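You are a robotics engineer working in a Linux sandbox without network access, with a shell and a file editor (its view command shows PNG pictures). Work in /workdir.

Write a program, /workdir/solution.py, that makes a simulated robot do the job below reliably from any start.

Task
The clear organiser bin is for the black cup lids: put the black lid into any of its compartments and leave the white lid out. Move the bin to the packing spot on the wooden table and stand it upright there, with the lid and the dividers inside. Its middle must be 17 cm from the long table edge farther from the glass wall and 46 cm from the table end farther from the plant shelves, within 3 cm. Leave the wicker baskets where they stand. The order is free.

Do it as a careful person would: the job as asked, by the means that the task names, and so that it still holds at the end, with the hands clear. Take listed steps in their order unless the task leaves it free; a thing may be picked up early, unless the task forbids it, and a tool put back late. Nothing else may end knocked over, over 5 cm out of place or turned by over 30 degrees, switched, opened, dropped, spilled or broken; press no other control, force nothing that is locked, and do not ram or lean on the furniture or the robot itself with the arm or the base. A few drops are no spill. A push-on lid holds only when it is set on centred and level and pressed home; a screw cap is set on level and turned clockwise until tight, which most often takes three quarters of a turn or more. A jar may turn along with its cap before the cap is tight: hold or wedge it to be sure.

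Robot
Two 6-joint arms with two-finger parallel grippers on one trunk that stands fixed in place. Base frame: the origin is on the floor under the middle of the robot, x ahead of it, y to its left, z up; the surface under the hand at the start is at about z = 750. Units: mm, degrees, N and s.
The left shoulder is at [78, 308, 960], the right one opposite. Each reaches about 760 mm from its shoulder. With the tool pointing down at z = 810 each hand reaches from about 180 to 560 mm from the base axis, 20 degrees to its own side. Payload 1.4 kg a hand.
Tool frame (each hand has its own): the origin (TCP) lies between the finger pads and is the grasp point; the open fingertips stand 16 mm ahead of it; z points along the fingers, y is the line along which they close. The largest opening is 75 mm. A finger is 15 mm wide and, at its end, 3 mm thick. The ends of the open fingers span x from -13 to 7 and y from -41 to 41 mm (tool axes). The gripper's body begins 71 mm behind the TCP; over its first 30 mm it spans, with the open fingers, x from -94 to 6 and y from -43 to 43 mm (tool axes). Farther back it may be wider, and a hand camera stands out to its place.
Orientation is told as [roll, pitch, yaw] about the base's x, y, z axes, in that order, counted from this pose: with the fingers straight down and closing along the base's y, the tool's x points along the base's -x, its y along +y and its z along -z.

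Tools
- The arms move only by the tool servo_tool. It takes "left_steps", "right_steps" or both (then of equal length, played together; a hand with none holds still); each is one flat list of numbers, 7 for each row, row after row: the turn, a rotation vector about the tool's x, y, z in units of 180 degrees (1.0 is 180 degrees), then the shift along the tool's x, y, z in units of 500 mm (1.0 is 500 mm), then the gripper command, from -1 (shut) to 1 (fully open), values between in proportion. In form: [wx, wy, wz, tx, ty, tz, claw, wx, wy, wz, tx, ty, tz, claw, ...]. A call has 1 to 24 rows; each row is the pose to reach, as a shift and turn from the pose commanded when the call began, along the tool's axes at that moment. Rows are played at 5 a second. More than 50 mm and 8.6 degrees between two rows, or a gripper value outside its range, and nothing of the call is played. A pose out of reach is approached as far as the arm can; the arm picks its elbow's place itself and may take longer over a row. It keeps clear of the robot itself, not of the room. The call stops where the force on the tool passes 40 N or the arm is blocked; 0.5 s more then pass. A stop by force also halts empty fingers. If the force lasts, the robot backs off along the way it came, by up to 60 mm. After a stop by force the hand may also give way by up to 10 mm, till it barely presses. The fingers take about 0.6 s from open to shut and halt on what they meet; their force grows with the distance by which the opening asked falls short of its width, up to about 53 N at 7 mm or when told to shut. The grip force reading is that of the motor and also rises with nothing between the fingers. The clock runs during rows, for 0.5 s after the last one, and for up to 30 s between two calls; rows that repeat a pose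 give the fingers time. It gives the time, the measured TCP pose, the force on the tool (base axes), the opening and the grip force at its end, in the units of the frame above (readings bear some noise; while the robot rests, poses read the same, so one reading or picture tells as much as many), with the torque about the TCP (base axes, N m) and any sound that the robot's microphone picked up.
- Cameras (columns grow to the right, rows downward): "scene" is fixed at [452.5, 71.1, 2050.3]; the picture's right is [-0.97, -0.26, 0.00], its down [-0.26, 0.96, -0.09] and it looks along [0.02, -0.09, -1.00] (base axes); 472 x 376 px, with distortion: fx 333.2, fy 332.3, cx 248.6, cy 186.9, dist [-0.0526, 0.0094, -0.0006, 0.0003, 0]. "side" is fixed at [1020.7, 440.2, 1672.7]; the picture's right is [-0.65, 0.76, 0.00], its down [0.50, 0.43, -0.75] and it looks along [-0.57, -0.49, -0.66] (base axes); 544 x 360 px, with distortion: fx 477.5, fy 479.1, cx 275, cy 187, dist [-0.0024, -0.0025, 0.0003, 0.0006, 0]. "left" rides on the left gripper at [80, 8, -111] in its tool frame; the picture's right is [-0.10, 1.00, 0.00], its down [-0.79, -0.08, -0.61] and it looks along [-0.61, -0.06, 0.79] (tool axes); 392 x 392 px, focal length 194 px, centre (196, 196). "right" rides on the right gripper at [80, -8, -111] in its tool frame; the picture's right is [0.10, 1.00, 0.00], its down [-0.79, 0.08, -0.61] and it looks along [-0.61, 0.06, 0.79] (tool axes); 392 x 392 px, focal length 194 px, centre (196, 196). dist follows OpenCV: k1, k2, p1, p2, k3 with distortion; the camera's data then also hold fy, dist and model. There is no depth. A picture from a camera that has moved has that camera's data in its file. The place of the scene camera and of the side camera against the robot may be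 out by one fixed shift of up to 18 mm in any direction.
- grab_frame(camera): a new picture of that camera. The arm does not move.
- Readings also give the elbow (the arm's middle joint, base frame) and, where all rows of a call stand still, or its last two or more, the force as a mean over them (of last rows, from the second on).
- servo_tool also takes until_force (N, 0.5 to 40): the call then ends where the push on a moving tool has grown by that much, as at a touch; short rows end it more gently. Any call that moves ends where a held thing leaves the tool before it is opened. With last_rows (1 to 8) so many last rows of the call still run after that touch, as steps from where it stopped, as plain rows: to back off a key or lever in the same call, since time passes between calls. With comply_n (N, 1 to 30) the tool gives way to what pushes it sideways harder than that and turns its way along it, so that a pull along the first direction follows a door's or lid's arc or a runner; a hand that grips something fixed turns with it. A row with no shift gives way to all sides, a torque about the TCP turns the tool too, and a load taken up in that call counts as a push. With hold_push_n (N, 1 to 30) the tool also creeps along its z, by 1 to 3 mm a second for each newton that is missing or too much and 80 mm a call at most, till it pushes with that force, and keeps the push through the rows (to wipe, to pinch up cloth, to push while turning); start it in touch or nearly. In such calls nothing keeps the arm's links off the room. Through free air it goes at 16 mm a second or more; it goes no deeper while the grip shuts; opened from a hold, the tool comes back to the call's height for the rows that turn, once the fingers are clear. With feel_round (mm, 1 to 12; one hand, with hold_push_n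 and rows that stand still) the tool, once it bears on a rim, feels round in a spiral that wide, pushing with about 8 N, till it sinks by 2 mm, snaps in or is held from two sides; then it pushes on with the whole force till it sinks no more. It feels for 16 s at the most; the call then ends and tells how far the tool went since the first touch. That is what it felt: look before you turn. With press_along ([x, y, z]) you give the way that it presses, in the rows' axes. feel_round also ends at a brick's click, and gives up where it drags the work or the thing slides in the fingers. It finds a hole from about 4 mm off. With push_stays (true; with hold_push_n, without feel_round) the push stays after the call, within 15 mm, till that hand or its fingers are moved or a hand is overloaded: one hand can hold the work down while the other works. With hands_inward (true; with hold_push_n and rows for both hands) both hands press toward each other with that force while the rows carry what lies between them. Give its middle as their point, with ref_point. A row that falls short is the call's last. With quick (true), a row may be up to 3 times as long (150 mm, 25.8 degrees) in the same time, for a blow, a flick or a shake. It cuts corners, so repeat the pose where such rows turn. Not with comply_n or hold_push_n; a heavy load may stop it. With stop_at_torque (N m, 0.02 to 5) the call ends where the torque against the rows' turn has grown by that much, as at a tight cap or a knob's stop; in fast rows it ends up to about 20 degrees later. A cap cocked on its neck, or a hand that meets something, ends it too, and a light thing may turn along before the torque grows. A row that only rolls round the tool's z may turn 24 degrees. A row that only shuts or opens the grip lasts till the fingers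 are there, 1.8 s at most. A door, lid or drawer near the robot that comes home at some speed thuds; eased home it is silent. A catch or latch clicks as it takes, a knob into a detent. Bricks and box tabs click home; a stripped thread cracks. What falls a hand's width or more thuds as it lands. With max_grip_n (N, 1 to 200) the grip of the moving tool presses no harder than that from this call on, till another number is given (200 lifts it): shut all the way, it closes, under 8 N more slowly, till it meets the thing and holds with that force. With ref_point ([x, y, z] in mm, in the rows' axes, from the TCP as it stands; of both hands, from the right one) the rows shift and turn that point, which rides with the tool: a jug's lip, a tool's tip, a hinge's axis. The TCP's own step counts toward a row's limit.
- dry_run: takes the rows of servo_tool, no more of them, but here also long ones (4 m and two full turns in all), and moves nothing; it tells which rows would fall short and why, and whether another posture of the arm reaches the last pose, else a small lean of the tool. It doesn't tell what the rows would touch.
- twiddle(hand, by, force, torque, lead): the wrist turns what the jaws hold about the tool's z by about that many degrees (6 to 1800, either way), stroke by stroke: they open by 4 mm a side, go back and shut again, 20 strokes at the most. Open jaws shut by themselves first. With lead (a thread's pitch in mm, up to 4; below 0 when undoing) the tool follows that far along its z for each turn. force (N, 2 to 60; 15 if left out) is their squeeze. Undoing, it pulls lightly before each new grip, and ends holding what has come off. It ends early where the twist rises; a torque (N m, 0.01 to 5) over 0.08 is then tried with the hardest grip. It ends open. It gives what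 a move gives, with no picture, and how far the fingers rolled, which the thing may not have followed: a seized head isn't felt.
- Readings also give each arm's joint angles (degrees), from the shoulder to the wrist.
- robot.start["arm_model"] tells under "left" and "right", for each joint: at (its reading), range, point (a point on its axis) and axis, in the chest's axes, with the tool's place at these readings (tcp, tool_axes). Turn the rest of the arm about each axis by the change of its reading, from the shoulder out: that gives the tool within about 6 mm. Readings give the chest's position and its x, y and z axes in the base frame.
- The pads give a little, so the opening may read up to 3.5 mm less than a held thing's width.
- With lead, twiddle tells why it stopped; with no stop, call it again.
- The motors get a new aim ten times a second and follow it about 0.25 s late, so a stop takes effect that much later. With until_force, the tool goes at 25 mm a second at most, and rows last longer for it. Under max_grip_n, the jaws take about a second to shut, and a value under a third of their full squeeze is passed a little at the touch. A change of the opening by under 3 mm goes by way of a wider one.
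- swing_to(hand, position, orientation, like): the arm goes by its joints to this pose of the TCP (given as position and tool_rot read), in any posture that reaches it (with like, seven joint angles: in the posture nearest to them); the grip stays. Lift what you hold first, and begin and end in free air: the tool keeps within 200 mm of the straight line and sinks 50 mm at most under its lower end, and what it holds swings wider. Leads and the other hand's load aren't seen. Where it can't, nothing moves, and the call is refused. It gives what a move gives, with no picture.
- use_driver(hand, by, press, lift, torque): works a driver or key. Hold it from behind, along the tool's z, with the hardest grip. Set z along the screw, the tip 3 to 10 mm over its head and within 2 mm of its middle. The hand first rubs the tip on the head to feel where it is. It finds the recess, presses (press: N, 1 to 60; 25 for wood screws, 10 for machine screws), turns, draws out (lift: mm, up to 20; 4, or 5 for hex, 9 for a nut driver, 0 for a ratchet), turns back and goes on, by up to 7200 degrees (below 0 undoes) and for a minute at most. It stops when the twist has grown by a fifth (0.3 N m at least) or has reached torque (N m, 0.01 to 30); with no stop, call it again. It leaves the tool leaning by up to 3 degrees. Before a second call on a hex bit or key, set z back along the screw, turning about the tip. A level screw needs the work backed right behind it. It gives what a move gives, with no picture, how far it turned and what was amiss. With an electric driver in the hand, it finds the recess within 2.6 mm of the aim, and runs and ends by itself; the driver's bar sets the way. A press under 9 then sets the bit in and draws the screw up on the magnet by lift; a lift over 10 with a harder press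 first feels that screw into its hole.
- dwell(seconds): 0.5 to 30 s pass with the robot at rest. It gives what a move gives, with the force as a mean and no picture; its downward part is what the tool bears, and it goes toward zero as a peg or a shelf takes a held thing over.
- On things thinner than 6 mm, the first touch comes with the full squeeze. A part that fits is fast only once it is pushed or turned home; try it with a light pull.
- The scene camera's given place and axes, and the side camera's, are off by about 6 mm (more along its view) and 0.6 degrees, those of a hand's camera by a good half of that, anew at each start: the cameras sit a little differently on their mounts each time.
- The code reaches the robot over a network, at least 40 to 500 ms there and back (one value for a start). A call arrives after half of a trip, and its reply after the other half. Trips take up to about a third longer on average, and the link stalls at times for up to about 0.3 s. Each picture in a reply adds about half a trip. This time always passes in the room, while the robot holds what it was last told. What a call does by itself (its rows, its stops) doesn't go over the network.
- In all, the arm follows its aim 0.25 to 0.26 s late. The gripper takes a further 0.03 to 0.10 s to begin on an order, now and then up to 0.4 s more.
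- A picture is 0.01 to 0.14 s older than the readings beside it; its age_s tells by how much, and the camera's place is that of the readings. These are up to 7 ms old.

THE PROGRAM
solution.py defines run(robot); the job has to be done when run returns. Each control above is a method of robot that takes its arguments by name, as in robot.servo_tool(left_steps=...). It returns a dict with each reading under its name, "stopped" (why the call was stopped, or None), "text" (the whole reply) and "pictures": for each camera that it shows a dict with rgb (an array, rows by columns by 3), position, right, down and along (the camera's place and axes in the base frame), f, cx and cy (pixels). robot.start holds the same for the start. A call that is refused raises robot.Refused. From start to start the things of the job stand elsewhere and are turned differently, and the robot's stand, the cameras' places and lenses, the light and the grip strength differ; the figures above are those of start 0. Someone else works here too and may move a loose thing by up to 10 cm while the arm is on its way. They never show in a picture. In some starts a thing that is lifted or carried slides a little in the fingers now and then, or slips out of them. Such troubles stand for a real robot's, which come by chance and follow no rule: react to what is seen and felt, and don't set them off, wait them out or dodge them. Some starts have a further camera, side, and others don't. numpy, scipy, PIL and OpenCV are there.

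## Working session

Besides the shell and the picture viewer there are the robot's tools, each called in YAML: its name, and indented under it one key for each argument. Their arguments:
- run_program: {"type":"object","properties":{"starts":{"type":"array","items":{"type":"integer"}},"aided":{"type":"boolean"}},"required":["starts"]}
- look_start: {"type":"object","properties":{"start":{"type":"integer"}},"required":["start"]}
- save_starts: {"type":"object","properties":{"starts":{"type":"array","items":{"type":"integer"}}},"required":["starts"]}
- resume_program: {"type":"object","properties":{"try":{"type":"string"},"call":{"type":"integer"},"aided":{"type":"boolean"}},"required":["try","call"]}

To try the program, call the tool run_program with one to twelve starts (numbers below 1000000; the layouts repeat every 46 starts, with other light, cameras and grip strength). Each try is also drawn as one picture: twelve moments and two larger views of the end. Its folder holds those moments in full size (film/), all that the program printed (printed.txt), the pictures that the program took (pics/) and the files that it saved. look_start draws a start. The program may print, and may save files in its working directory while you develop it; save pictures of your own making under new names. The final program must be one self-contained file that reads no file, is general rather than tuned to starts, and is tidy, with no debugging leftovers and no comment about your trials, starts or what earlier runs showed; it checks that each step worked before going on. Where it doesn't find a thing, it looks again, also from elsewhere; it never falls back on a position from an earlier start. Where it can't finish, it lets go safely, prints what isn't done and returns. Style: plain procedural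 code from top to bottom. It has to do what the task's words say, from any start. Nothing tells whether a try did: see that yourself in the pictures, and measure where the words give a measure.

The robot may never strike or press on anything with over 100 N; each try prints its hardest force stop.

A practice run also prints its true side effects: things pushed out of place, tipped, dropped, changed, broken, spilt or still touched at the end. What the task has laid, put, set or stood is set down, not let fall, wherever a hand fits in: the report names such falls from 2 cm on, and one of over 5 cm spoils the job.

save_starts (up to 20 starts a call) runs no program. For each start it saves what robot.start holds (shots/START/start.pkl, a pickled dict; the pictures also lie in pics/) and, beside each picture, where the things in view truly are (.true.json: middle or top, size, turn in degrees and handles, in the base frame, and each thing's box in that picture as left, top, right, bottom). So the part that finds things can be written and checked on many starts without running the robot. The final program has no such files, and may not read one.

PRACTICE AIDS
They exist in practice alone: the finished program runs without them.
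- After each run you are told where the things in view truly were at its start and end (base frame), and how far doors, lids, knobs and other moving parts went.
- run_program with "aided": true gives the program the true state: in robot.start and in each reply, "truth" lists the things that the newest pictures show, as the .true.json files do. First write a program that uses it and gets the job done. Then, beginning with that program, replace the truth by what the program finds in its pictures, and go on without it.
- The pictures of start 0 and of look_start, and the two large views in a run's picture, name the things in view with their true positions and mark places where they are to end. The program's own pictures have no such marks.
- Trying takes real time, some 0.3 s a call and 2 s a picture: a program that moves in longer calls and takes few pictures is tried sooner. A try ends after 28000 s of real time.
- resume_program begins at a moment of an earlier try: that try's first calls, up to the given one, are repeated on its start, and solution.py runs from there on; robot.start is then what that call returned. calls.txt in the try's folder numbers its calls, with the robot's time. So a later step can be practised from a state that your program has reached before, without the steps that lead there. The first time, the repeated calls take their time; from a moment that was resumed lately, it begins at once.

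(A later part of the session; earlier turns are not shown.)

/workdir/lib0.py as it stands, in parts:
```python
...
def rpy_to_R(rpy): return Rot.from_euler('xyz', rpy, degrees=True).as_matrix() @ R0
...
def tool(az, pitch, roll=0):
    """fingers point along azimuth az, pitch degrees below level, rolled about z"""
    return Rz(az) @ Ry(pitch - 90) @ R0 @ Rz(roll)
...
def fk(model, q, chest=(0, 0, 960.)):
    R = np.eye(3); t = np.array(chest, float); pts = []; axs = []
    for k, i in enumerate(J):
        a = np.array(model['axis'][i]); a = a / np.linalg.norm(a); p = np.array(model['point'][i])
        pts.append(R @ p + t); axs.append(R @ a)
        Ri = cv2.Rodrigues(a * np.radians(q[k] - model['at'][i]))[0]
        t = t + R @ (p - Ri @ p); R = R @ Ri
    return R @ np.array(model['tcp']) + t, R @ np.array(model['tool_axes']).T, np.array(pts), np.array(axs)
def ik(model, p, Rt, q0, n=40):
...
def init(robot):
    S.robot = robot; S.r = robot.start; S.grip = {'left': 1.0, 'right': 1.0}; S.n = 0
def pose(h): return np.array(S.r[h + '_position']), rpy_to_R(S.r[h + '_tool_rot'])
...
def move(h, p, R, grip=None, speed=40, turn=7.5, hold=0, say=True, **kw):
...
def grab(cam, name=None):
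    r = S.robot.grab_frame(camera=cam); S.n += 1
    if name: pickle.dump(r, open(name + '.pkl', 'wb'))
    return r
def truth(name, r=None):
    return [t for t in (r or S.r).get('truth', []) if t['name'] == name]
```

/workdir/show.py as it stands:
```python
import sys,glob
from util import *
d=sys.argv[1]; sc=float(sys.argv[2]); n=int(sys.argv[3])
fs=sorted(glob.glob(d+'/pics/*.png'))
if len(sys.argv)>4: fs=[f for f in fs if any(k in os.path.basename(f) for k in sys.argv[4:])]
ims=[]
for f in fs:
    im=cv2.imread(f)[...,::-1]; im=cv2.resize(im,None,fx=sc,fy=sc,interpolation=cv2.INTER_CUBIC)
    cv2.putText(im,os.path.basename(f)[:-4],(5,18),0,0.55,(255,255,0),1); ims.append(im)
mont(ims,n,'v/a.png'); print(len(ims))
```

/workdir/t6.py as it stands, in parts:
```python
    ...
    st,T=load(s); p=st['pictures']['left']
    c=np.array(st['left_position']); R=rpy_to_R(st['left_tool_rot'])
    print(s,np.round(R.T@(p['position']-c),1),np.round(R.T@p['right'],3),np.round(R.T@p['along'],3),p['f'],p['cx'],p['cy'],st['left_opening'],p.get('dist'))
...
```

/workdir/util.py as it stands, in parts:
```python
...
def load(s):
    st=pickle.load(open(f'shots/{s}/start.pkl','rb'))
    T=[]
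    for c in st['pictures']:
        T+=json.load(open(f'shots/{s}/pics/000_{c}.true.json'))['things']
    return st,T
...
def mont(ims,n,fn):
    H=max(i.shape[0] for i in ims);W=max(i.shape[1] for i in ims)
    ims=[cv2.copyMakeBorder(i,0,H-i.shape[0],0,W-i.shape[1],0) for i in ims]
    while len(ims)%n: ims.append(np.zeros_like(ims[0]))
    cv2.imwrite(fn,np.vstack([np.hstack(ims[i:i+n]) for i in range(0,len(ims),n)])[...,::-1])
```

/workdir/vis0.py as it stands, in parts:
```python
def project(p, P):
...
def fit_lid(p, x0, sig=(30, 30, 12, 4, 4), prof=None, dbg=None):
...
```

View /workdir/v/a.png

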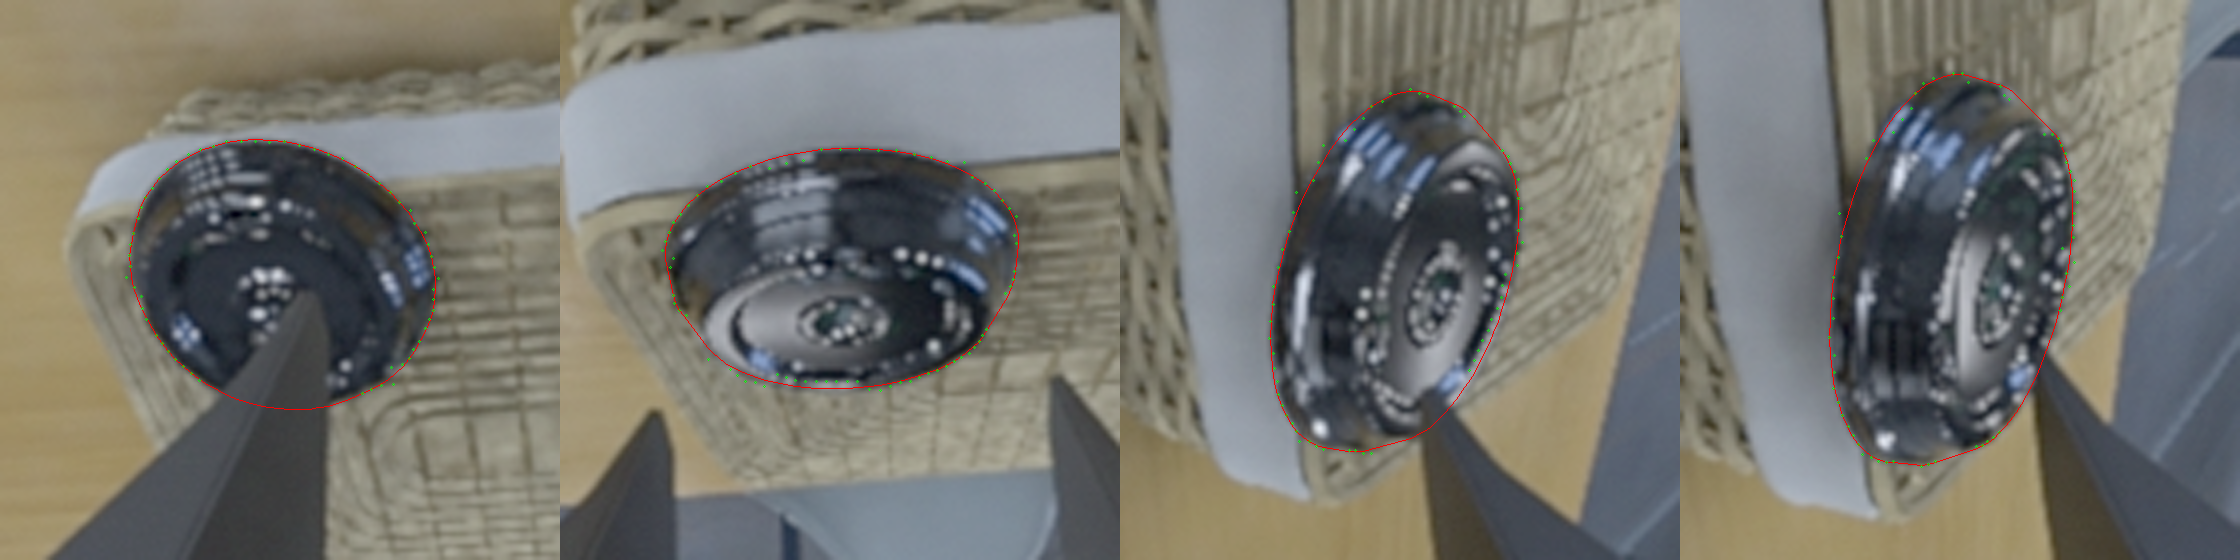

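```bash
cd /workdir; sed -i 's/^PROFILE = .*/PROFILE = [(46.7, 0), (45, 8), (38.5, 18.5)]/' vis0.py; cat > mk.sh <<'E'
#!/bin/bash
cat lib0.py vis0.py "$1" > solution.py
E
cat > e2.py <<'E'
def black(r):
    return [t for t in truth('cup lid', r) if abs(t['centre'][1] - 331) > 3 or t['centre'][2] > 765][0]
def look(x0):
    r = grab('left'); o = fit_lid(r['pictures']['left'], x0)
    try: t = black(r); print('   lid', np.round(o[0], 1), o[1:3], 'true', t['centre'], t['tilt'])
    except IndexError: print('   lid', np.round(o[0], 1), o[1:3])
    return o[0]
def exact(h, p, R, **kw):
    move(h, p, R, say=False, **kw); move(h, p, R, **kw)
def run(robot):
    init(robot)
    move('left', [384, 457, 960], tool(0, 80))
    L = np.array([524, 266, 850, 0, 0.])
    for pitch, hh, off, push, F in [(60, 9.5, 24, 6, 10), (60, 2, 34, 8, 10), (80, 9.5, 24, 6, 10), (40, 6, 30, 8, 10)]:
        print('TRIAL', pitch, hh, off, push, F)
        R = tool(0, pitch)
        low = R @ [6, 0, 16]; far = R @ [-4, 0, 16]
        def at(L, off, hh): return np.array([L[0] - off - far[0], L[1], L[2] + hh - low[2]])
        move('left', at(L, off + 10, hh + 45), R, grip=1)
        t = black(grab('side'))['centre']
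        L = look([t[0] + 4, t[1] - 4, t[2] - 12, 0, 0])
        exact('left', at(L, off + 8, hh + 15), R)
        L = look(L)
        exact('left', at(L, off + 4, hh), R, speed=8)
        exact('left', at(L, off - push, hh), R, speed=4)
        look(L)
        p, Rc = pose('left')
        move('left', p, Rc, grip=-1, hold=5, max_grip_n=F)
        look(L)
        move('left', p + [0, 0, 30], Rc, speed=10)
        look(L + [0, 0, 30, 0, 0]); print(black(grab('side')))
        move('left', p + [0, 0, 2], Rc, speed=10)
        move('left', pose('left')[0], Rc, grip=1, hold=3)
        move('left', p + [-10, 0, 40], Rc)
E
./mk.sh e2.py
```

```text
(no output)
```

run_program:
  starts: [0]
  aided: true

```text
start 0: the program ran to its end; ended at 90 s after 77 calls; force stops 0; side effects: black lid was dropped, not set down; cup lid was let fall 8 cm into its place; picture: runs/005_start0/film.png
truly, at the start (base frame, mm): cup lid middle [520.0, 270.0, 863.0], turned -90.0 degrees; clear organiser bin middle [548.0, -341.0, 838.0], turned -90.0 degrees; wooden table top [620.0, 100.0, 750.0], turned -90.0 degrees; long divider middle [543.0, -341.0, 818.0], turned -90.0 degrees; short divider middle [546.0, -281.0, 818.0], turned 0.0 degrees; cup lid middle [370.0, 331.0, 759.0], turned -90.0 degrees; short divider middle [546.0, -401.0, 818.0], turned 0.0 degrees; large basket lid middle [600.0, 350.0, 849.0], turned -90.0 degrees; large lidded basket middle [600.0, 350.0, 797.0], turned -90.0 degrees
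truly, at the end (base frame, mm): cup lid middle [796.0, 200.0, 759.0], turned -92.0 degrees; clear organiser bin middle [548.0, -341.0, 838.0], turned -90.0 degrees; wooden table top [620.0, 100.0, 750.0], turned -90.0 degrees; large basket lid middle [607.0, 360.0, 849.0], turned -89.0 degrees; large lidded basket middle [600.0, 350.0, 797.0], turned -90.0 degrees; long divider middle [543.0, -341.0, 818.0], turned -90.0 degrees; short divider middle [546.0, -281.0, 818.0], turned 0.0 degrees; short divider middle [546.0, -401.0, 818.0], turned 0.0 degrees; cup lid middle [370.0, 331.0, 759.0], turned -90.0 degrees
[564. 265. 877.] err [-1.5  1.6 -6.4] [ 0.2  1.1 -0.1] F [-6.3, -0.1, -1.6] open 0.0 41.0 q [3.7, 67.1, 0.0, 24.8, 79.3, 90.7, 3.6] None [] 1.3
57 left to [562. 267. 871.] err [0.4 2.4 1.6] [ 0.8 -0.3  0. ] F [6.3, -0.2, 2.2] open 75.0 0.0 q [3.7, 62.5, 0.0, 33.3, 73.9, 91.5, 3.5] None [] 2.4
58 left to [554. 265. 915.] err [3.6 1.4 7.7] [-0.2 -2.   0.3] F [3.5, -0.7, 1.3] open 75.0 0.0 q [3.6, 62.7, 0.0, 21.2, 84.2, 90.6, 3.8] None [] 1.7
TRIAL 40 6 30 8 10
59 left to [534. 265. 913.] err [-3.1 -3.  -9. ] [-0.5  2.2  0.1] F [8.2, 0.5, -0.4] open 75.0 0.2 q [5.6, 17.4, 0.0, 113.2, 1.7, 93.9, 4.1] None [] 2.7
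   lid [648.3 253.2 851.3   4.8   2.6] (37, 76) true [622.0, 262.0, 863.0] 0
63 left to [595. 253. 887.] err [2.2 0.3 1.5] [ 0.2 -0.3  0.1] F [-5.6, 0.3, 0.3] open 75.0 0.1 q [6.2, 31.2, 0.0, 98.4, 0.4, 95.0, 3.9] None [] 1.2
   lid [ 6.697e+02  2.525e+02  8.488e+02  7.000e-01 -3.000e-01] (39, 76) true [624.0, 261.0, 863.0] 0
66 left to [621. 253. 870.] err [ 6.7 -1.8 10.9] [-0.  -1.9 -0.2] F [0.0, 0.8, 2.8] open 75.0 0.1 q [6.0, 37.2, 0.0, 91.6, -0.6, 94.5, 3.6] None [] 2.5
68 left to [633. 253. 870.] err [ 5.3 -1.   8. ] [-0.3 -1.6 -0.1] F [-4.1, 0.4, 5.7] open 75.0 0.4 q [5.7, 39.7, 0.0, 87.7, 1.0, 94.3, 3.7] None [] 2.9
   lid [700.2 253.7 847.8   1.4  -4.2] (35, 76) true [663.0, 250.0, 863.0] 0
70 left to [638. 252. 878.] err [ 0.3 -0.6 -0.2] [ 0.1  0.  -0. ] F [-5.7, 0.6, 5.7] open 74.2 12.7 q [5.8, 39.8, 0.0, 87.6, 1.1, 94.3, 3.7] None [] 4.0
   lid [694.1 249.1 852.   -5.9  -1.8] (39, 76) true [664.0, 250.0, 863.0] 0
72 left to [638. 252. 908.] err [-12.2   0.3 -34.6] [ 0.1  4.7 -0.2] F [3.2, -0.3, -0.3] open 61.0 0.0 q [5.7, 39.7, 0.0, 85.8, 7.7, 93.9, 3.8] stopped in row 4 (left hand): the held thing left the tool; the commanded pose is now the measured one [] 3.3
   lid [ 6.569e+02  2.300e+02  8.777e+02 -4.000e-01  1.000e-01] (11, 62) true [670.0, 251.0, 863.0] 0
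{'name': 'cup lid', 'centre': [695.0, 248.0, 863.0], 'size': [94.0, 93.0, 19.0], 'yaw': -99.0, 'tilt': 0, 'foot_top_z': [853.0, 873.0]}
75 left to [638. 252. 880.] err [-1.7  1.1 -3.9] [0.1 0.5 0.1] F [-5.0, 0.0, -0.4] open 27.8 0.0 q [5.7, 39.8, 0.0, 87.9, 1.3, 94.2, 3.7] None [] 2.2
76 left to [636. 253. 876.] err [ 0.7 -1.2  0.6] [ 0.1  0.2 -0. ] F [2.4, 0.1, 0.9] open 74.9 0.1 q [5.7, 39.7, 0.0, 88.0, 1.0, 94.2, 3.6] None [] 2.0
77 left to [628. 252. 918.] err [-2.4  0.4 -8. ] [ 0.1  0.4 -0.1] F [0.8, 0.1, -3.1] open 74.9 0.0 q [5.8, 34.7, 0.0, 88.1, 6.1, 94.2, 3.7] None [] 1.2
```

```bash
cd /workdir; sed 's/ q \[[^]]*\]//' runs/005_start0/printed.txt | cut -c1-170 | head -52; python3 show.py runs/005_start0 0.8 6 left
```

```text
1 left to [384 457 960] err [ 0.3 -1.8 -5.6] [-0.1  0.8  0.2] F [-1.7, -1.4, -3.6] open 75.2 0.0 None [] 1.1
TRIAL 60 9.5 24 6 10
2 left to [479. 266. 921.] err [ 1.7 -0.1 13.1] [-0.3 -1.6 -0.7] F [-0.2, 1.1, 3.0] open 75.2 0.0 None [] 2.0
   lid [5.264e+02 2.673e+02 8.494e+02 5.000e-01 2.100e+00] (54, 76) true [520.0, 270.0, 863.0] 0
6 left to [483. 267. 891.] err [-2.7  1.1 -3.6] [0.3 0.5 0.3] F [-2.8, 0.9, 0.3] open 75.2 0.0 None [] 1.2
   lid [ 5.263e+02  2.684e+02  8.505e+02 -5.000e-01  3.000e-01] (47, 76) true [520.0, 270.0, 863.0] 0
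9 left to [487. 268. 877.] err [ 1.9 -0.1 -0.2] [-0.1 -0.2  0. ] F [-3.3, 0.0, -0.4] open 75.2 0.2 None [] 0.7
11 left to [497. 268. 877.] err [1.  0.1 1.5] [-0.  -0.1 -0.1] F [-4.5, -0.8, 0.3] open 75.2 0.1 None [] 0.9
   lid [ 5.291e+02  2.680e+02  8.508e+02 -3.000e-01  2.000e-01] (45, 76) true [524.0, 268.0, 863.0] 0
13 left to [498. 268. 878.] err [ 0.8  1.2 -0.8] [-0.2  0.1 -0. ] F [1.3, -1.2, 0.7] open 0.1 0.1 None [] 4.9
   lid [ 4.941e+02  2.698e+02  8.708e+02 -8.000e-01  9.100e+00] (13, 76) true [552.0, 270.0, 863.0] 0
15 left to [498. 268. 908.] err [ -2.2   0.9 -10.5] [ 0.1  1.2 -0.1] F [-0.8, 0.0, -3.1] open 0.1 0.2 None [] 1.3
   lid [ 5.580e+02  2.671e+02  8.514e+02 -9.000e-01  2.000e-01] (37, 76) true [552.0, 270.0, 863.0] 0
{'name': 'cup lid', 'centre': [552.0, 270.0, 863.0], 'size': [94.0, 93.0, 19.0], 'yaw': -98.0, 'tilt': 0, 'foot_top_z': [853.0, 872.0]}
18 left to [498. 268. 880.] err [ 3.2  0.4 10. ] [-0.1 -1.  -0.1] F [3.6, -0.3, 1.8] open 0.1 0.0 None [] 1.1
19 left to [501. 269. 890.] err [-2.3 -0.1 -2.1] [-0.  -0.1 -0.1] F [-5.4, 0.9, -1.1] open 74.8 0.0 None [] 1.2
20 left to [488. 268. 918.] err [-1.4 -0.2 -9. ] [ 0.2  1.2 -0.2] F [-0.1, 0.3, -2.9] open 74.8 0.0 None [] 1.2
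TRIAL 60 2 34 8 10
21 left to [471. 268. 914.] err [ 5.5 -0.4  7.3] [-0.2 -0.4  0.1] F [5.5, 0.9, 0.4] open 74.8 0.0 None [] 1.0
   lid [560.4 265.8 850.   -2.2  -3.1] (56, 76) true [552.0, 270.0, 863.0] 0
25 left to [507. 266. 884.] err [ 2.  -0.4  1.9] [ 0.1 -0.4  0.2] F [-8.1, -0.4, -0.8] open 74.8 0.1 None [] 0.8
   lid [ 5.607e+02  2.672e+02  8.497e+02 -4.000e-01 -1.200e+00] (48, 76) true [552.0, 270.0, 863.0] 0
28 left to [511. 267. 869.] err [ 2.7 -0.4  2.2] [-0.3 -0.6 -0.1] F [3.6, -0.2, 3.9] open 74.7 0.1 None [] 1.6
30 left to [523. 267. 869.] err [-0.7 -0.6  1.9] [-0.2 -0.1 -0.2] F [-6.1, 0.2, 2.2] open 74.8 0.0 None [] 1.4
   lid [ 5.685e+02  2.689e+02  8.498e+02 -5.000e-01 -1.200e+00] (42, 76) true [561.0, 269.0, 863.0] 0
32 left to [523. 267. 870.] err [ 3.6 -0.1  0.1] [-0.1 -0.2 -0.1] F [-2.5, 0.2, 3.5] open 0.0 2.8 None [] 10.9
   lid [543.9 265.7 858.1   3.6  -2.6] (11, 76) true [584.0, 266.0, 863.0] 0
34 left to [523. 267. 900.] err [ -6.3   2.1 -22.4] [0.8 2.9 0.2] F [-4.8, -0.7, -3.5] open 0.0 2.5 None [] 2.7
   lid [557.9 252.5 874.4  -1.2  -1. ] (11, 76) true [583.0, 266.0, 863.0] 0
{'name': 'cup lid', 'centre': [583.0, 266.0, 863.0], 'size': [94.0, 93.0, 19.0], 'yaw': -99.0, 'tilt': 0, 'foot_top_z': [853.0, 872.0]}
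37 left to [523. 267. 872.] err [3.3 1.4 6.7] [ 0.2 -0.4  0.2] F [8.5, -1.4, -1.0] open 0.0 2.6 None [] 1.2
38 left to [526. 268. 879.] err [-0.4 -1.1 -0.6] [-0.  -0.4 -0.2] F [1.5, 0.2, -0.7] open 75.0 0.0 None [] 2.3
39 left to [513. 267. 910.] err [-0.4  0.3 -3.8] [ 0.   0.5 -0.3] F [0.2, 0.4, -2.5] open 75.0 0.0 None [] 1.6
TRIAL 80 9.5 24 6 10
40 left to [520. 267. 921.] err [ 0.7 -1.5 10.7] [ 0.  -1.6  0.1] F [2.8, -0.2, 1.3] open 75.0 0.1 None [] 1.5
   lid [ 5.885e+02  2.642e+02  8.481e+02 -6.000e-01  1.000e-01] (60, 76) true [583.0, 266.0, 863.0] 0
44 left to [550. 264. 889.] err [ 0.1  0.2 -0.4] [-0.1  0.1  0.2] F [-14.5, 0.4, -2.6] open 75.0 0.1 None [] 1.1
   lid [ 5.884e+02  2.652e+02  8.473e+02 -8.000e-01 -1.200e+00] (42, 76) true [583.0, 266.0, 863.0] 0
47 left to [554. 265. 874.] err [0.5 0.2 1.9] [-0.1 -0.3 -0. ] F [8.8, -0.9, 4.9] open 75.0 0.0 None [] 1.7
49 left to [564. 265. 874.] err [0.3 0.2 1.5] [0. 0. 0.] F [-9.7, 0.6, 1.7] open 75.0 0.2 None [] 2.1
   lid [ 5.982e+02  2.652e+02  8.482e+02 -9.000e-01  2.000e-01] (30, 76) true [594.0, 265.0, 863.0] 0
51 left to [564. 265. 875.] err [ 2.4 -1.5 -4.8] [-0.9  0.1 -0.2] F [-6.0, 0.2, 0.4] open 0.0 41.0 None [] 12.5
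   lid [ 6.035e+02  2.728e+02  8.276e+02  1.400e+00 -5.000e-01] (5, 76) true [621.0, 264.0, 863.0] 0
53 left to [564. 265. 905.] err [ -1.2   1.1 -21.1] [ 0.   0.5 -0.1] F [-3.5, 0.4, 0.7] open 0.0 40.7 None [] 2.1
   lid [605.7 265.2 876.5  -1.   -1.6] (11, 76) true [622.0, 264.0, 863.0] 0
{'name': 'cup lid', 'centre': [622.0, 264.0, 863.0], 'size': [94.0, 93.0, 19.0], 'yaw': -79.0, 'tilt': 0, 'foot_top_z': [853.0, 872.0]}
56 left to [564. 265. 877.] err [-1.5  1.6 -6.4] [ 0.2  1.1 -0.1] F [-6.3, -0.1, -1.6] open 0.0 41.0 None [] 1.3
57 left to [562. 267. 871.] err [0.4 2.4 1.6] [ 0.8 -0.3  0. ] F [6.3, -0.2, 2.2] open 75.0 0.0 None [] 2.4
58 left to [554. 265. 915.] err [3.6 1.4 7.7] [-0.2 -2.   0.3] F [3.5, -0.7, 1.3] open 75.0 0.0 None [] 1.7
TRIAL 40 6 30 8 10
59 left to [534. 265. 913.] err [-3.1 -3.  -9. ] [-0.5  2.2  0.1] F [8.2, 0.5, -0.4] open 75.0 0.2 None [] 2.7
   lid [648.3 253.2 851.3   4.8   2.6] (37, 76) true [622.0, 262.0, 863.0] 0
21
```

View /workdir/v/a.png

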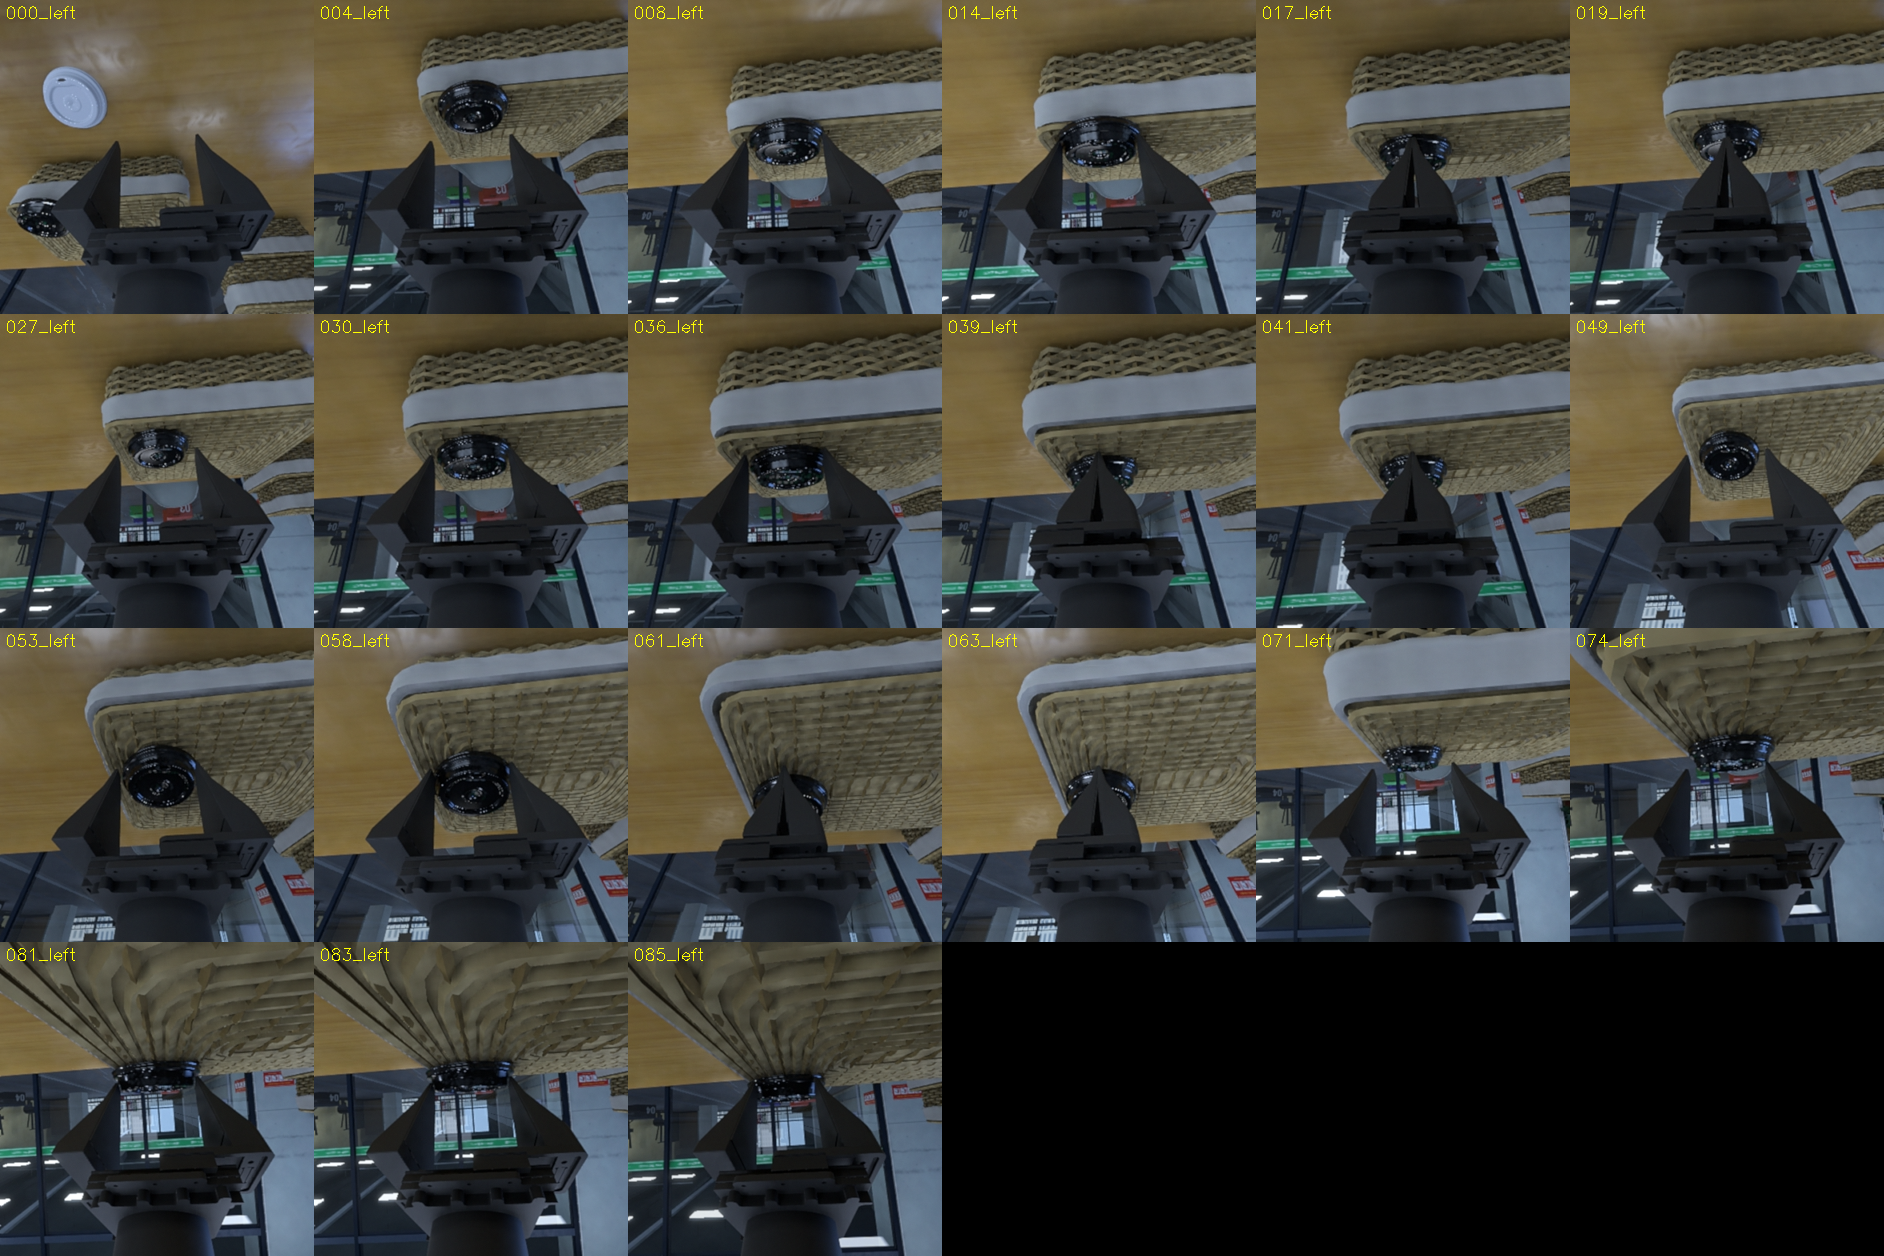

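```bash
cd /workdir; cat > e3.py <<'E'
def run(robot):
    init(robot); rng = np.random.default_rng(1); log = []
    for h, sgn in (('left', 1), ('right', -1)):
        m = robot.start['arm_model'][h]
        C = list(pose(h)); qc = np.array(m['at'])[J]
        def goq(q, hold=0):
            nonlocal qc
            n = int(max(1, np.ceil(np.abs(q - qc).max() / 4))); flat = []
            for k in list(range(1, n + 1)) + [n] * hold:
                p, R = fk(m, qc + (q - qc) * k / n)[:2]
                flat += [*(Rot.from_matrix(C[1].T @ R).as_rotvec() / np.pi), *(C[1].T @ (p - C[0]) / 500), 1]
            r = robot.servo_tool(**{h + '_steps': [float(x) for x in flat]}); C[:] = p, R; qc = q.copy()
            log.append((h, q.copy(), np.array(r[h + '_joint angles'])[J], p, R, r))
            if r['stopped']: print(r['stopped'])
        for p, R in [([330, sgn * 330, 960], tool(0, 60)), ([420, sgn * 280, 1000], tool(0, 25, 90)), ([480, sgn * 200, 1030], tool(-15 * sgn, 55, 60))]:
            q0, e, mg = ik(m, np.array(p, float), R, qc); print(e, mg)
            goq(q0)
            for i in range(16):
                goq(q0 + rng.normal(0, 1, 6) * [1, 1, 1, 1.5, 2, 2] * (1.5 if i < 9 else 0.6), hold=3 * (i % 4 == 3))
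            r = robot.dwell(seconds=3); log.append((h, qc.copy(), np.array(r[h + '_joint angles'])[J], C[0], C[1], r))
    pickle.dump((robot.start['arm_model'], log), open('log.pkl', 'wb'))
E
./mk.sh e3.py
```

```text
(no output)
```

run_program:
  starts: [2,6]

```text
start 2: the program ran to its end; ended at 149 s after 108 calls; force stops 0; side effects: none; picture: runs/006_start2/film.png
truly, at the start (base frame, mm): cup lid middle [570.0, 220.0, 863.0], turned -90.0 degrees; clear organiser bin middle [620.0, -140.0, 838.0], turned -90.0 degrees; wooden table top [670.0, 50.0, 750.0], turned -90.0 degrees; cup lid middle [469.0, 470.0, 759.0], turned -90.0 degrees; large basket lid middle [650.0, 300.0, 849.0], turned -90.0 degrees; short divider middle [618.0, -200.0, 818.0], turned 0.0 degrees; large lidded basket middle [650.0, 300.0, 797.0], turned -90.0 degrees; long divider middle [615.0, -140.0, 818.0], turned -90.0 degrees; short divider middle [618.0, -80.0, 818.0], turned 0.0 degrees
truly, at the end (base frame, mm): cup lid middle [570.0, 220.0, 863.0], turned -90.0 degrees; clear organiser bin middle [620.0, -140.0, 838.0], turned -90.0 degrees; wooden table top [670.0, 50.0, 750.0], turned -90.0 degrees; large basket lid middle [650.0, 300.0, 849.0], turned -90.0 degrees; short divider middle [618.0, -200.0, 818.0], turned 0.0 degrees; long divider middle [615.0, -140.0, 818.0], turned -90.0 degrees; short divider middle [618.0, -80.0, 818.0], turned 0.0 degrees; large lidded basket middle [650.0, 300.0, 797.0], turned -90.0 degrees; cup lid middle [469.0, 470.0, 759.0], turned -90.0 degrees
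0.0064687621465782785 46.318352170553474
0.07936608004301639 25.422987081915323
0.19434912038974755 42.51516707572794
0.007105860705671349 46.30283842866095
0.06474213554926572 23.87868891820017
0.0049154404852979885 42.078049189935626

start 6: the program ran to its end; ended at 168 s after 108 calls; force stops 0; side effects: none; picture: runs/006_start6/film.png
truly, at the start (base frame, mm): cup lid middle [248.0, 558.0, 863.0], turned -45.0 degrees; clear organiser bin middle [510.0, 74.0, 838.0], turned -45.0 degrees; wooden table top [438.0, 509.0, 750.0], turned -45.0 degrees; large basket lid middle [247.0, 672.0, 849.0], turned -45.0 degrees; large lidded basket middle [247.0, 672.0, 797.0], turned -45.0 degrees; cup lid middle [-62.0, 602.0, 759.0], turned -45.0 degrees; short divider middle [551.0, 30.0, 818.0], turned 45.0 degrees; long divider middle [506.0, 71.0, 818.0], turned -45.0 degrees; short divider middle [466.0, 115.0, 818.0], turned 45.0 degrees
truly, at the end (base frame, mm): cup lid middle [257.0, 556.0, 863.0], turned -43.0 degrees; clear organiser bin middle [510.0, 74.0, 838.0], turned -45.0 degrees; wooden table top [438.0, 509.0, 750.0], turned -45.0 degrees; short divider middle [466.0, 115.0, 818.0], turned 45.0 degrees; long divider middle [506.0, 71.0, 818.0], turned -45.0 degrees; short divider middle [551.0, 30.0, 818.0], turned 45.0 degrees
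0.03654869742971624 46.297019936792445
0.07924963892445884 25.45105704702158
0.1919485525591663 42.48292310643445
0.006891680046035362 46.321786618769245
0.06496251353522335 23.907019031288968
0.004881255950130865 42.09091498076414
```

```bash
cd /workdir; python3 -c "import matplotlib; print(matplotlib.__version__)"; cat > t8.py <<'E'
from util import *; from lib0 import *
ims=[]
for d in ['006_start2','006_start6']:
    M,log=pickle.load(open(f'runs/{d}/log.pkl','rb'))
    for h in('left','right'):
        L=[l for l in log if l[0]==h]
        qc=np.array([l[1] for l in L]); q=np.array([l[2] for l in L])
        print(d,h,'fk err',np.round(np.abs(np.array([fk(M[h],l[2])[0]-l[5][h+'_position'] for l in L])).max(0),1))
        print(' dwell change',np.round(q[17::18]-q[16::18],1).tolist())
        for j in range(6):
            im=np.full((260,310,3),255,np.uint8)
            f=lambda x,y:(int(155+x*25),int(130-y*40))
            for k in range(-3,4): cv2.line(im,f(-6,k),f(6,k),(200,200,200) if k else (0,0,0))
            for k in range(-6,7): cv2.line(im,f(k,-3),f(k,3),(220,220,220) if k else (0,0,0))
            for i in range(1,len(L)):
                if i%18==17: continue
                cv2.circle(im,f(np.clip(qc[i,j]-q[i-1,j],-6,6),qc[i,j]-q[i,j]),3,[(255,0,0),(0,160,0),(0,0,255)][i//18],-1)
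            cv2.putText(im,f'{d[4:]} {h} {j}',(5,15),0,.5,(0,0,0)); ims.append(im)
mont(ims,6,'v/a.png')
E
python3 t8.py
```

```text
006_start2 left fk err [0.4 0.5 0.9]
 dwell change [[0.0, 0.0, -0.1, -0.1, 0.0, -0.1], [-0.1, 0.0, 0.0, -0.1, 0.0, 0.0], [0.0, 0.0, 0.0, 0.0, 0.0, 0.0]]
006_start2 right fk err [0.5 0.6 0.7]
 dwell change [[-0.1, 0.0, 0.0, 0.0, 0.0, 0.0], [0.0, 0.0, 0.0, 0.0, 0.0, 0.0], [0.0, 0.1, 0.0, 0.0, 0.0, 0.0]]
006_start6 left fk err [0.4 0.6 0.6]
 dwell change [[0.0, 0.0, 0.0, 0.0, 0.0, 0.0], [0.0, 0.0, 0.0, 0.0, 0.0, 0.1], [0.0, 0.0, 0.0, 0.0, 0.0, 0.0]]
006_start6 right fk err [0.5 0.6 0.6]
 dwell change [[0.0, -0.1, 0.0, 0.0, 0.0, 0.0], [0.0, 0.0, 0.0, 0.0, 0.0, 0.0], [0.0, 0.0, 0.0, 0.0, 0.0, 0.0]]Traceback (most recent call last):
  File "<string>", line 1, in <module>
    import matplotlib; print(matplotlib.__version__)
    ^^^^^^^^^^^^^^^^^
ModuleNotFoundError: No module named 'matplotlib'
```

View /workdir/v/a.png

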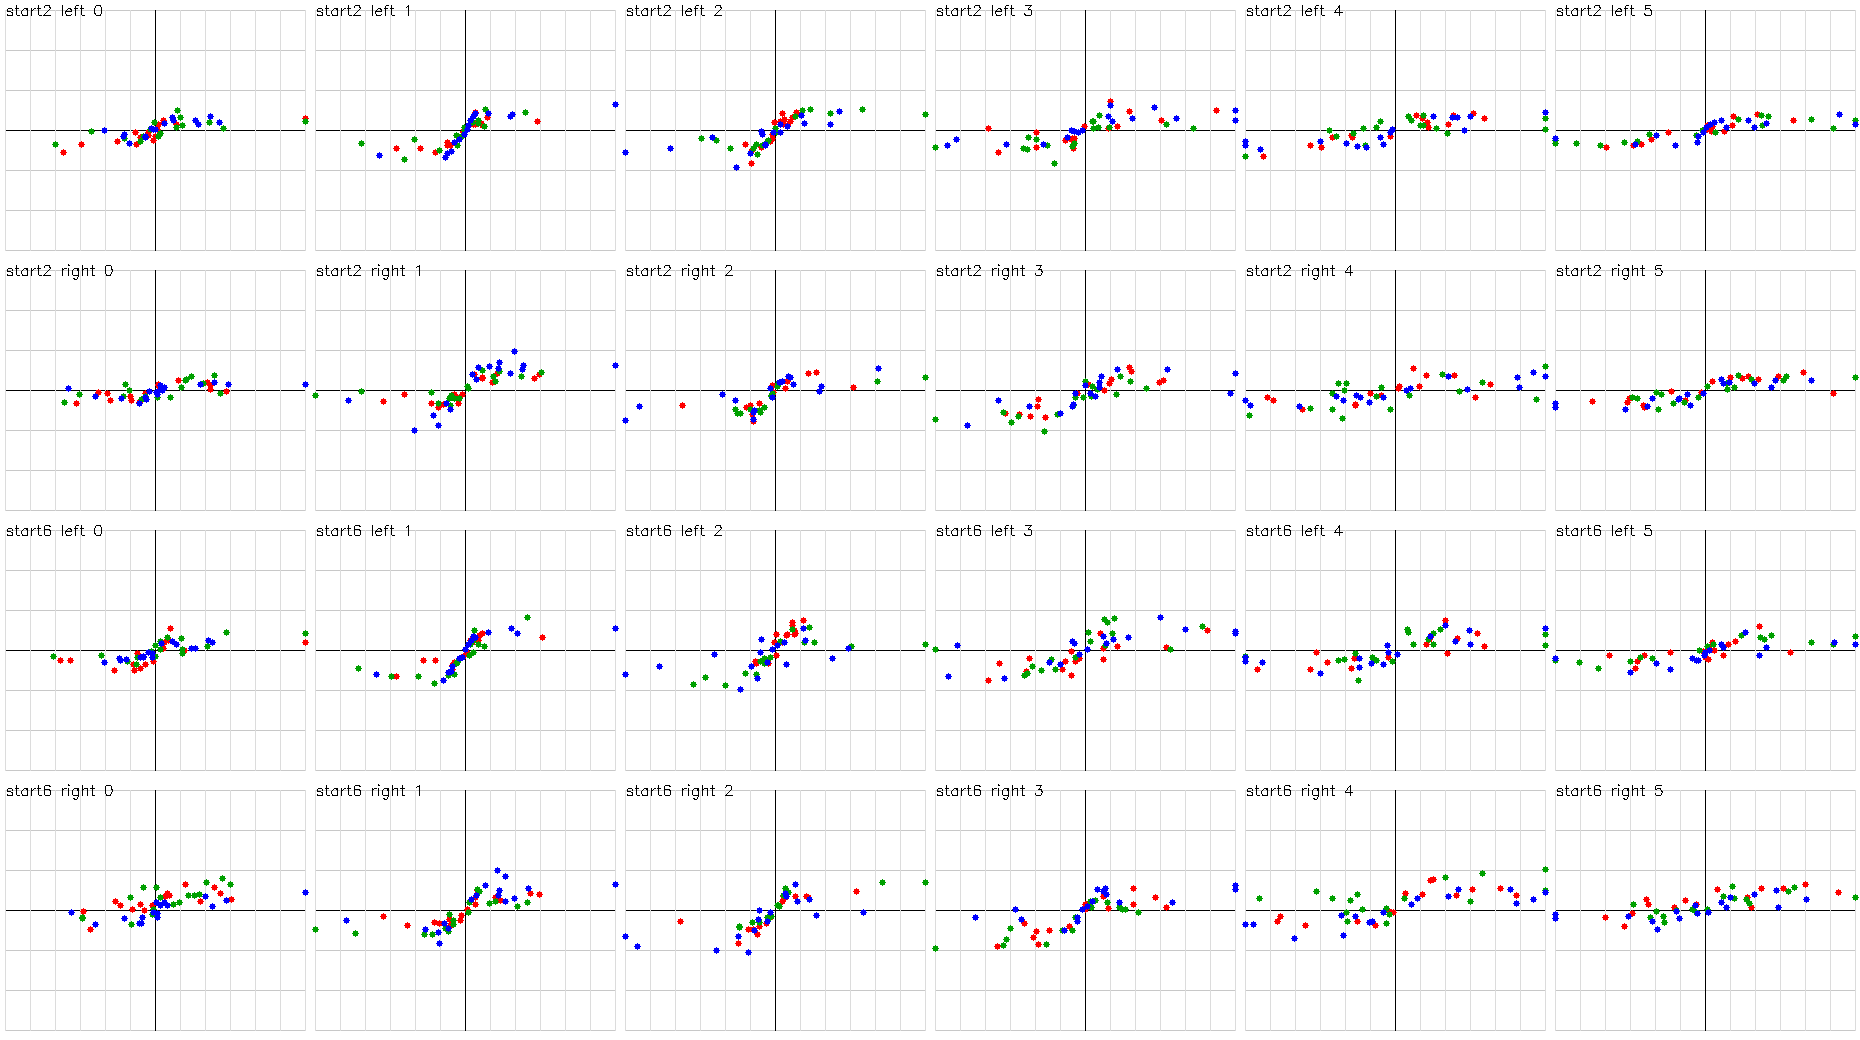

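```bash
cd /workdir; cat > t9.py <<'E'
from util import *; from lib0 import *
np.set_printoptions(linewidth=200,suppress=True)
for d in ['006_start2','006_start6']:
    M,log=pickle.load(open(f'runs/{d}/log.pkl','rb'))
    for h in('left','right'):
        L=[l for l in log if l[0]==h]
        qc=np.array([l[1] for l in L]); q=np.array([l[2] for l in L]); tau=[]
        for l in L:
            c,R,pts,axs=fk(M[h],l[2]); Jm=np.vstack([np.cross(axs,c-pts).T/1000,axs.T])
            tau.append(Jm.T@np.r_[l[5][h+'_wrist_force'],l[5][h+'_wrist_torque']])
        tau=np.array(tau); e=qc-q
        print(d,h,'corr',np.round([np.corrcoef(tau[:,j],e[:,j])[0,1] for j in range(6)],2),'tau sd',tau.std(0).round(2),'e sd',e.std(0).round(2), 'mean',e.mean(0).round(2))
        dq=np.diff(q,axis=0); 
        print('   moving lag',np.round([np.mean((e[1:,j]*np.sign(dq[:,j]))[np.abs(dq[:,j])>.25]) for j in range(6)],2),np.round([np.std((e[1:,j]*np.sign(dq[:,j]))[np.abs(dq[:,j])>.25]) for j in range(6)],2))
        pe=np.array([l[5][h+'_position']-l[3] for l in L]); print('   pos err sd',pe.std(0).round(1),pe.mean(0).round(1))
print(np.c_[e,tau][18:36].round(2))
E
python3 t9.py
```

```text
006_start2 left corr [-0.51 -0.06 -0.64  0.29  0.1  -0.22] tau sd [0.26 0.54 1.13 0.7  0.13 0.12] e sd [0.23 0.35 0.37 0.34 0.31 0.25] mean [-0.02 -0.03 -0.06 -0.05 -0.03 -0.03]
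   moving lag [0.21 0.36 0.35 0.29 0.25 0.22] [0.15 0.17 0.2  0.2  0.19 0.14]
   pos err sd [1.3 1.3 3. ] [-0.2  0.  -0.8]
006_start2 right corr [-0.47 -0.28 -0.78 -0.09 -0.19 -0.29] tau sd [0.28 0.62 1.13 0.65 0.14 0.11] e sd [0.18 0.42 0.36 0.41 0.29 0.27] mean [-0.03  0.06 -0.11 -0.13 -0.07 -0.04]
   moving lag [0.14 0.38 0.36 0.35 0.19 0.25] [0.14 0.22 0.2  0.3  0.24 0.13]
   pos err sd [1.7 1.1 3.5] [-0.8  0.  -0.8]
006_start6 left corr [-0.36 -0.04 -0.59  0.16  0.12 -0.13] tau sd [0.38 0.52 1.11 0.7  0.17 0.11] e sd [0.26 0.41 0.43 0.43 0.37 0.26] mean [-0.06 -0.08 -0.04 -0.02 -0.02 -0.06]
   moving lag [0.21 0.4  0.32 0.31 0.3  0.22] [0.14 0.26 0.34 0.3  0.19 0.19]
   pos err sd [1.5 1.4 3.4] [-0.1 -0.2 -0.8]
006_start6 right corr [-0.28 -0.17 -0.44 -0.21 -0.15 -0.19] tau sd [0.27 0.61 1.27 0.81 0.16 0.14] e sd [0.3  0.42 0.44 0.42 0.4  0.29] mean [ 0.14  0.01 -0.05 -0.09  0.11  0.12]
   moving lag [0.19 0.39 0.43 0.4  0.3  0.21] [0.31 0.21 0.28 0.29 0.32 0.23]
   pos err sd [2.  1.6 3.5] [-0.3 -0.5 -0.5]
[[ 0.37 -0.5   0.69 -0.96  0.28  0.32 -0.25  0.96  0.47  0.18  0.26 -0.11]
 [ 0.31 -0.47  0.45  0.01  0.82 -0.03  0.26  0.11 -0.4  -0.23 -0.13  0.04]
 [ 0.79  0.16  0.53 -0.74  0.4   0.14 -0.14  0.05  0.78  0.36  0.03 -0.07]
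 [ 0.55 -0.54 -0.31  0.01  0.46  0.57  0.49  1.15  2.19  0.99 -0.15 -0.26]
 [ 0.55  0.09 -0.41 -0.19  1.01  0.46  0.28  0.28  0.92  0.45 -0.2  -0.06]
 [ 0.64 -0.6  -0.43  0.07  0.29 -0.16 -0.53  0.65  0.69  0.34  0.28 -0.01]
 [-0.2   0.18  0.69 -0.88  0.49  0.29  0.47 -0.39 -0.68 -0.26 -0.28  0.11]
 [ 0.36 -0.61 -0.31 -0.07  0.01 -0.02 -0.41  1.27  1.17  0.49  0.38 -0.11]
 [ 0.68 -0.61  0.42 -0.51  0.92  0.01 -0.6   0.53  0.07  0.04  0.32  0.05]
 [ 0.38  0.47 -0.2  -0.47  0.24  0.27 -0.05  0.47  1.52  0.71 -0.02 -0.2 ]
 [-0.19 -0.37 -0.24  0.23 -0.11  0.17  0.07  1.5   2.    0.89  0.03 -0.25]
 [ 0.19  0.52 -0.16  0.19  0.04  0.58 -0.35 -0.27 -0.08 -0.08  0.12 -0.05]
 [ 0.31 -0.06  0.12 -0.29 -0.06 -0.2  -0.06 -0.25 -0.41 -0.2   0.03  0.08]
 [-0.12  0.21  0.12  0.07  0.2   0.02 -0.42  0.05 -0.49 -0.32  0.21 -0.05]
 [ 0.13 -0.27 -0.16 -0.52 -0.29 -0.06 -0.27  0.05 -1.02 -0.44  0.27  0.04]
 [-0.35 -0.11  0.35 -0.85 -0.33 -0.3   0.23 -0.15 -0.81 -0.35 -0.07  0.14]
 [ 0.02  0.18  0.09  0.2   0.29  0.33  0.04 -0.6  -1.32 -0.63 -0.    0.14]
 [ 0.02  0.18  0.09  0.2   0.29  0.33  0.2  -0.41 -0.88 -0.42 -0.1   0.09]]
```

```bash
cd /workdir; cat > t10.py <<'E'
from util import *; from lib0 import *
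exec(open('vis0.py').read())
np.set_printoptions(linewidth=200,suppress=True)
SS=[s for s in range(40) if s!=38]
def toolcam(st,h):
    p=dict(st['pictures'][h]); c=np.array(st[h+'_position']); R=rpy_to_R(st[h+'_tool_rot'])
    for k in('right','down','along'): p[k]=R.T@p[k]
    p['position']=R.T@(p['position']-c); return p
def ray(p,uv): return p['along']+(uv[0]-196)/p['f']*p['right']+(uv[1]-196)/p['f']*p['down']
ap=[]
for s in SS:
    st,T=load(s); p=toolcam(st,'left'); g=p['rgb'][...,0].astype(float)
    if s in(1,6,32,22): continue
    o=[]
    for x0 in(146,246):
        w=g[155:200,x0-16:x0+16]; m=w<(np.median(w[:6])+np.percentile(w,3))/2
        y=np.argmax(m.sum(1)>=1); o+=[x0-16+np.nonzero(m[y+1])[0].mean(),155+y-.5]
    ap.append(o)
ap=np.array(ap); print(ap.mean(0),ap.std(0),len(ap), np.median(ap,0))
m=ap.mean(0)
for uv in(m[:2],m[2:]):
    r=ray(p,uv); print(p['position']+r*(16-p['position'][2])/r[2])
# outline from start 3
st,T=load(3); p=toolcam(st,'left'); print(ap[2])
from scipy.optimize import least_squares
tips=np.array([p['position']+ray(p,uv)*(16-p['position'][2])/ray(p,uv)[2] for uv in(m[:2],m[2:])])
sh=least_squares(lambda t:(project(p,tips+t).ravel()-ap[2]),[0,0,0]); print(sh.x,sh.fun)
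p['position']=p['position']-sh.x
g=cv2.resize(p['rgb'][...,0].astype(np.float32),None,fx=4,fy=4,interpolation=cv2.INTER_CUBIC)
for y in list(range(166,200,3))+list(range(200,250,8)):
    row=g[y*4+2]; th=(row[196*4] if y<205 else 100)*.5+20; d=np.diff((row<th).astype(int)); xs=(np.nonzero(d)[0]+1)/4-.5
    if len(xs)!=4: print(y,xs); continue
    out=[]
    for i,x in enumerate(xs):
        r=ray(p,(x,y+.125)); 
        t=(6-p['position'][0])/r[0] if i in(0,3) else ((-37.5 if i==1 else 37.5)-p['position'][1])/r[1]
        out.append((p['position']+t*r).round(1))
    print(y,*out)
E
python3 t10.py
```

```text
[143.07142857 174.41428571          nan 165.01428571] [2.53304689 2.90193461        nan 3.54861284] 35 [143.  174.5   nan 165.5]
[  6.08777434 -39.62566673  16.        ]
[nan nan nan]
[140.  173.5 248.  163.5]/workdir/t10.py:17: RuntimeWarning: Mean of empty slice.
  y=np.argmax(m.sum(1)>=1); o+=[x0-16+np.nonzero(m[y+1])[0].mean(),155+y-.5]
numpy/_core/_methods.py:144: RuntimeWarning: invalid value encountered in scalar divide
  ret = ret.dtype.type(ret / rcount)
Traceback (most recent call last):
  File "/workdir/t10.py", line 27, in <module>
    sh=least_squares(lambda t:(project(p,tips+t).ravel()-ap[2]),[0,0,0]); print(sh.x,sh.fun)
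ValueError: Residuals are not finite in the initial point.
```

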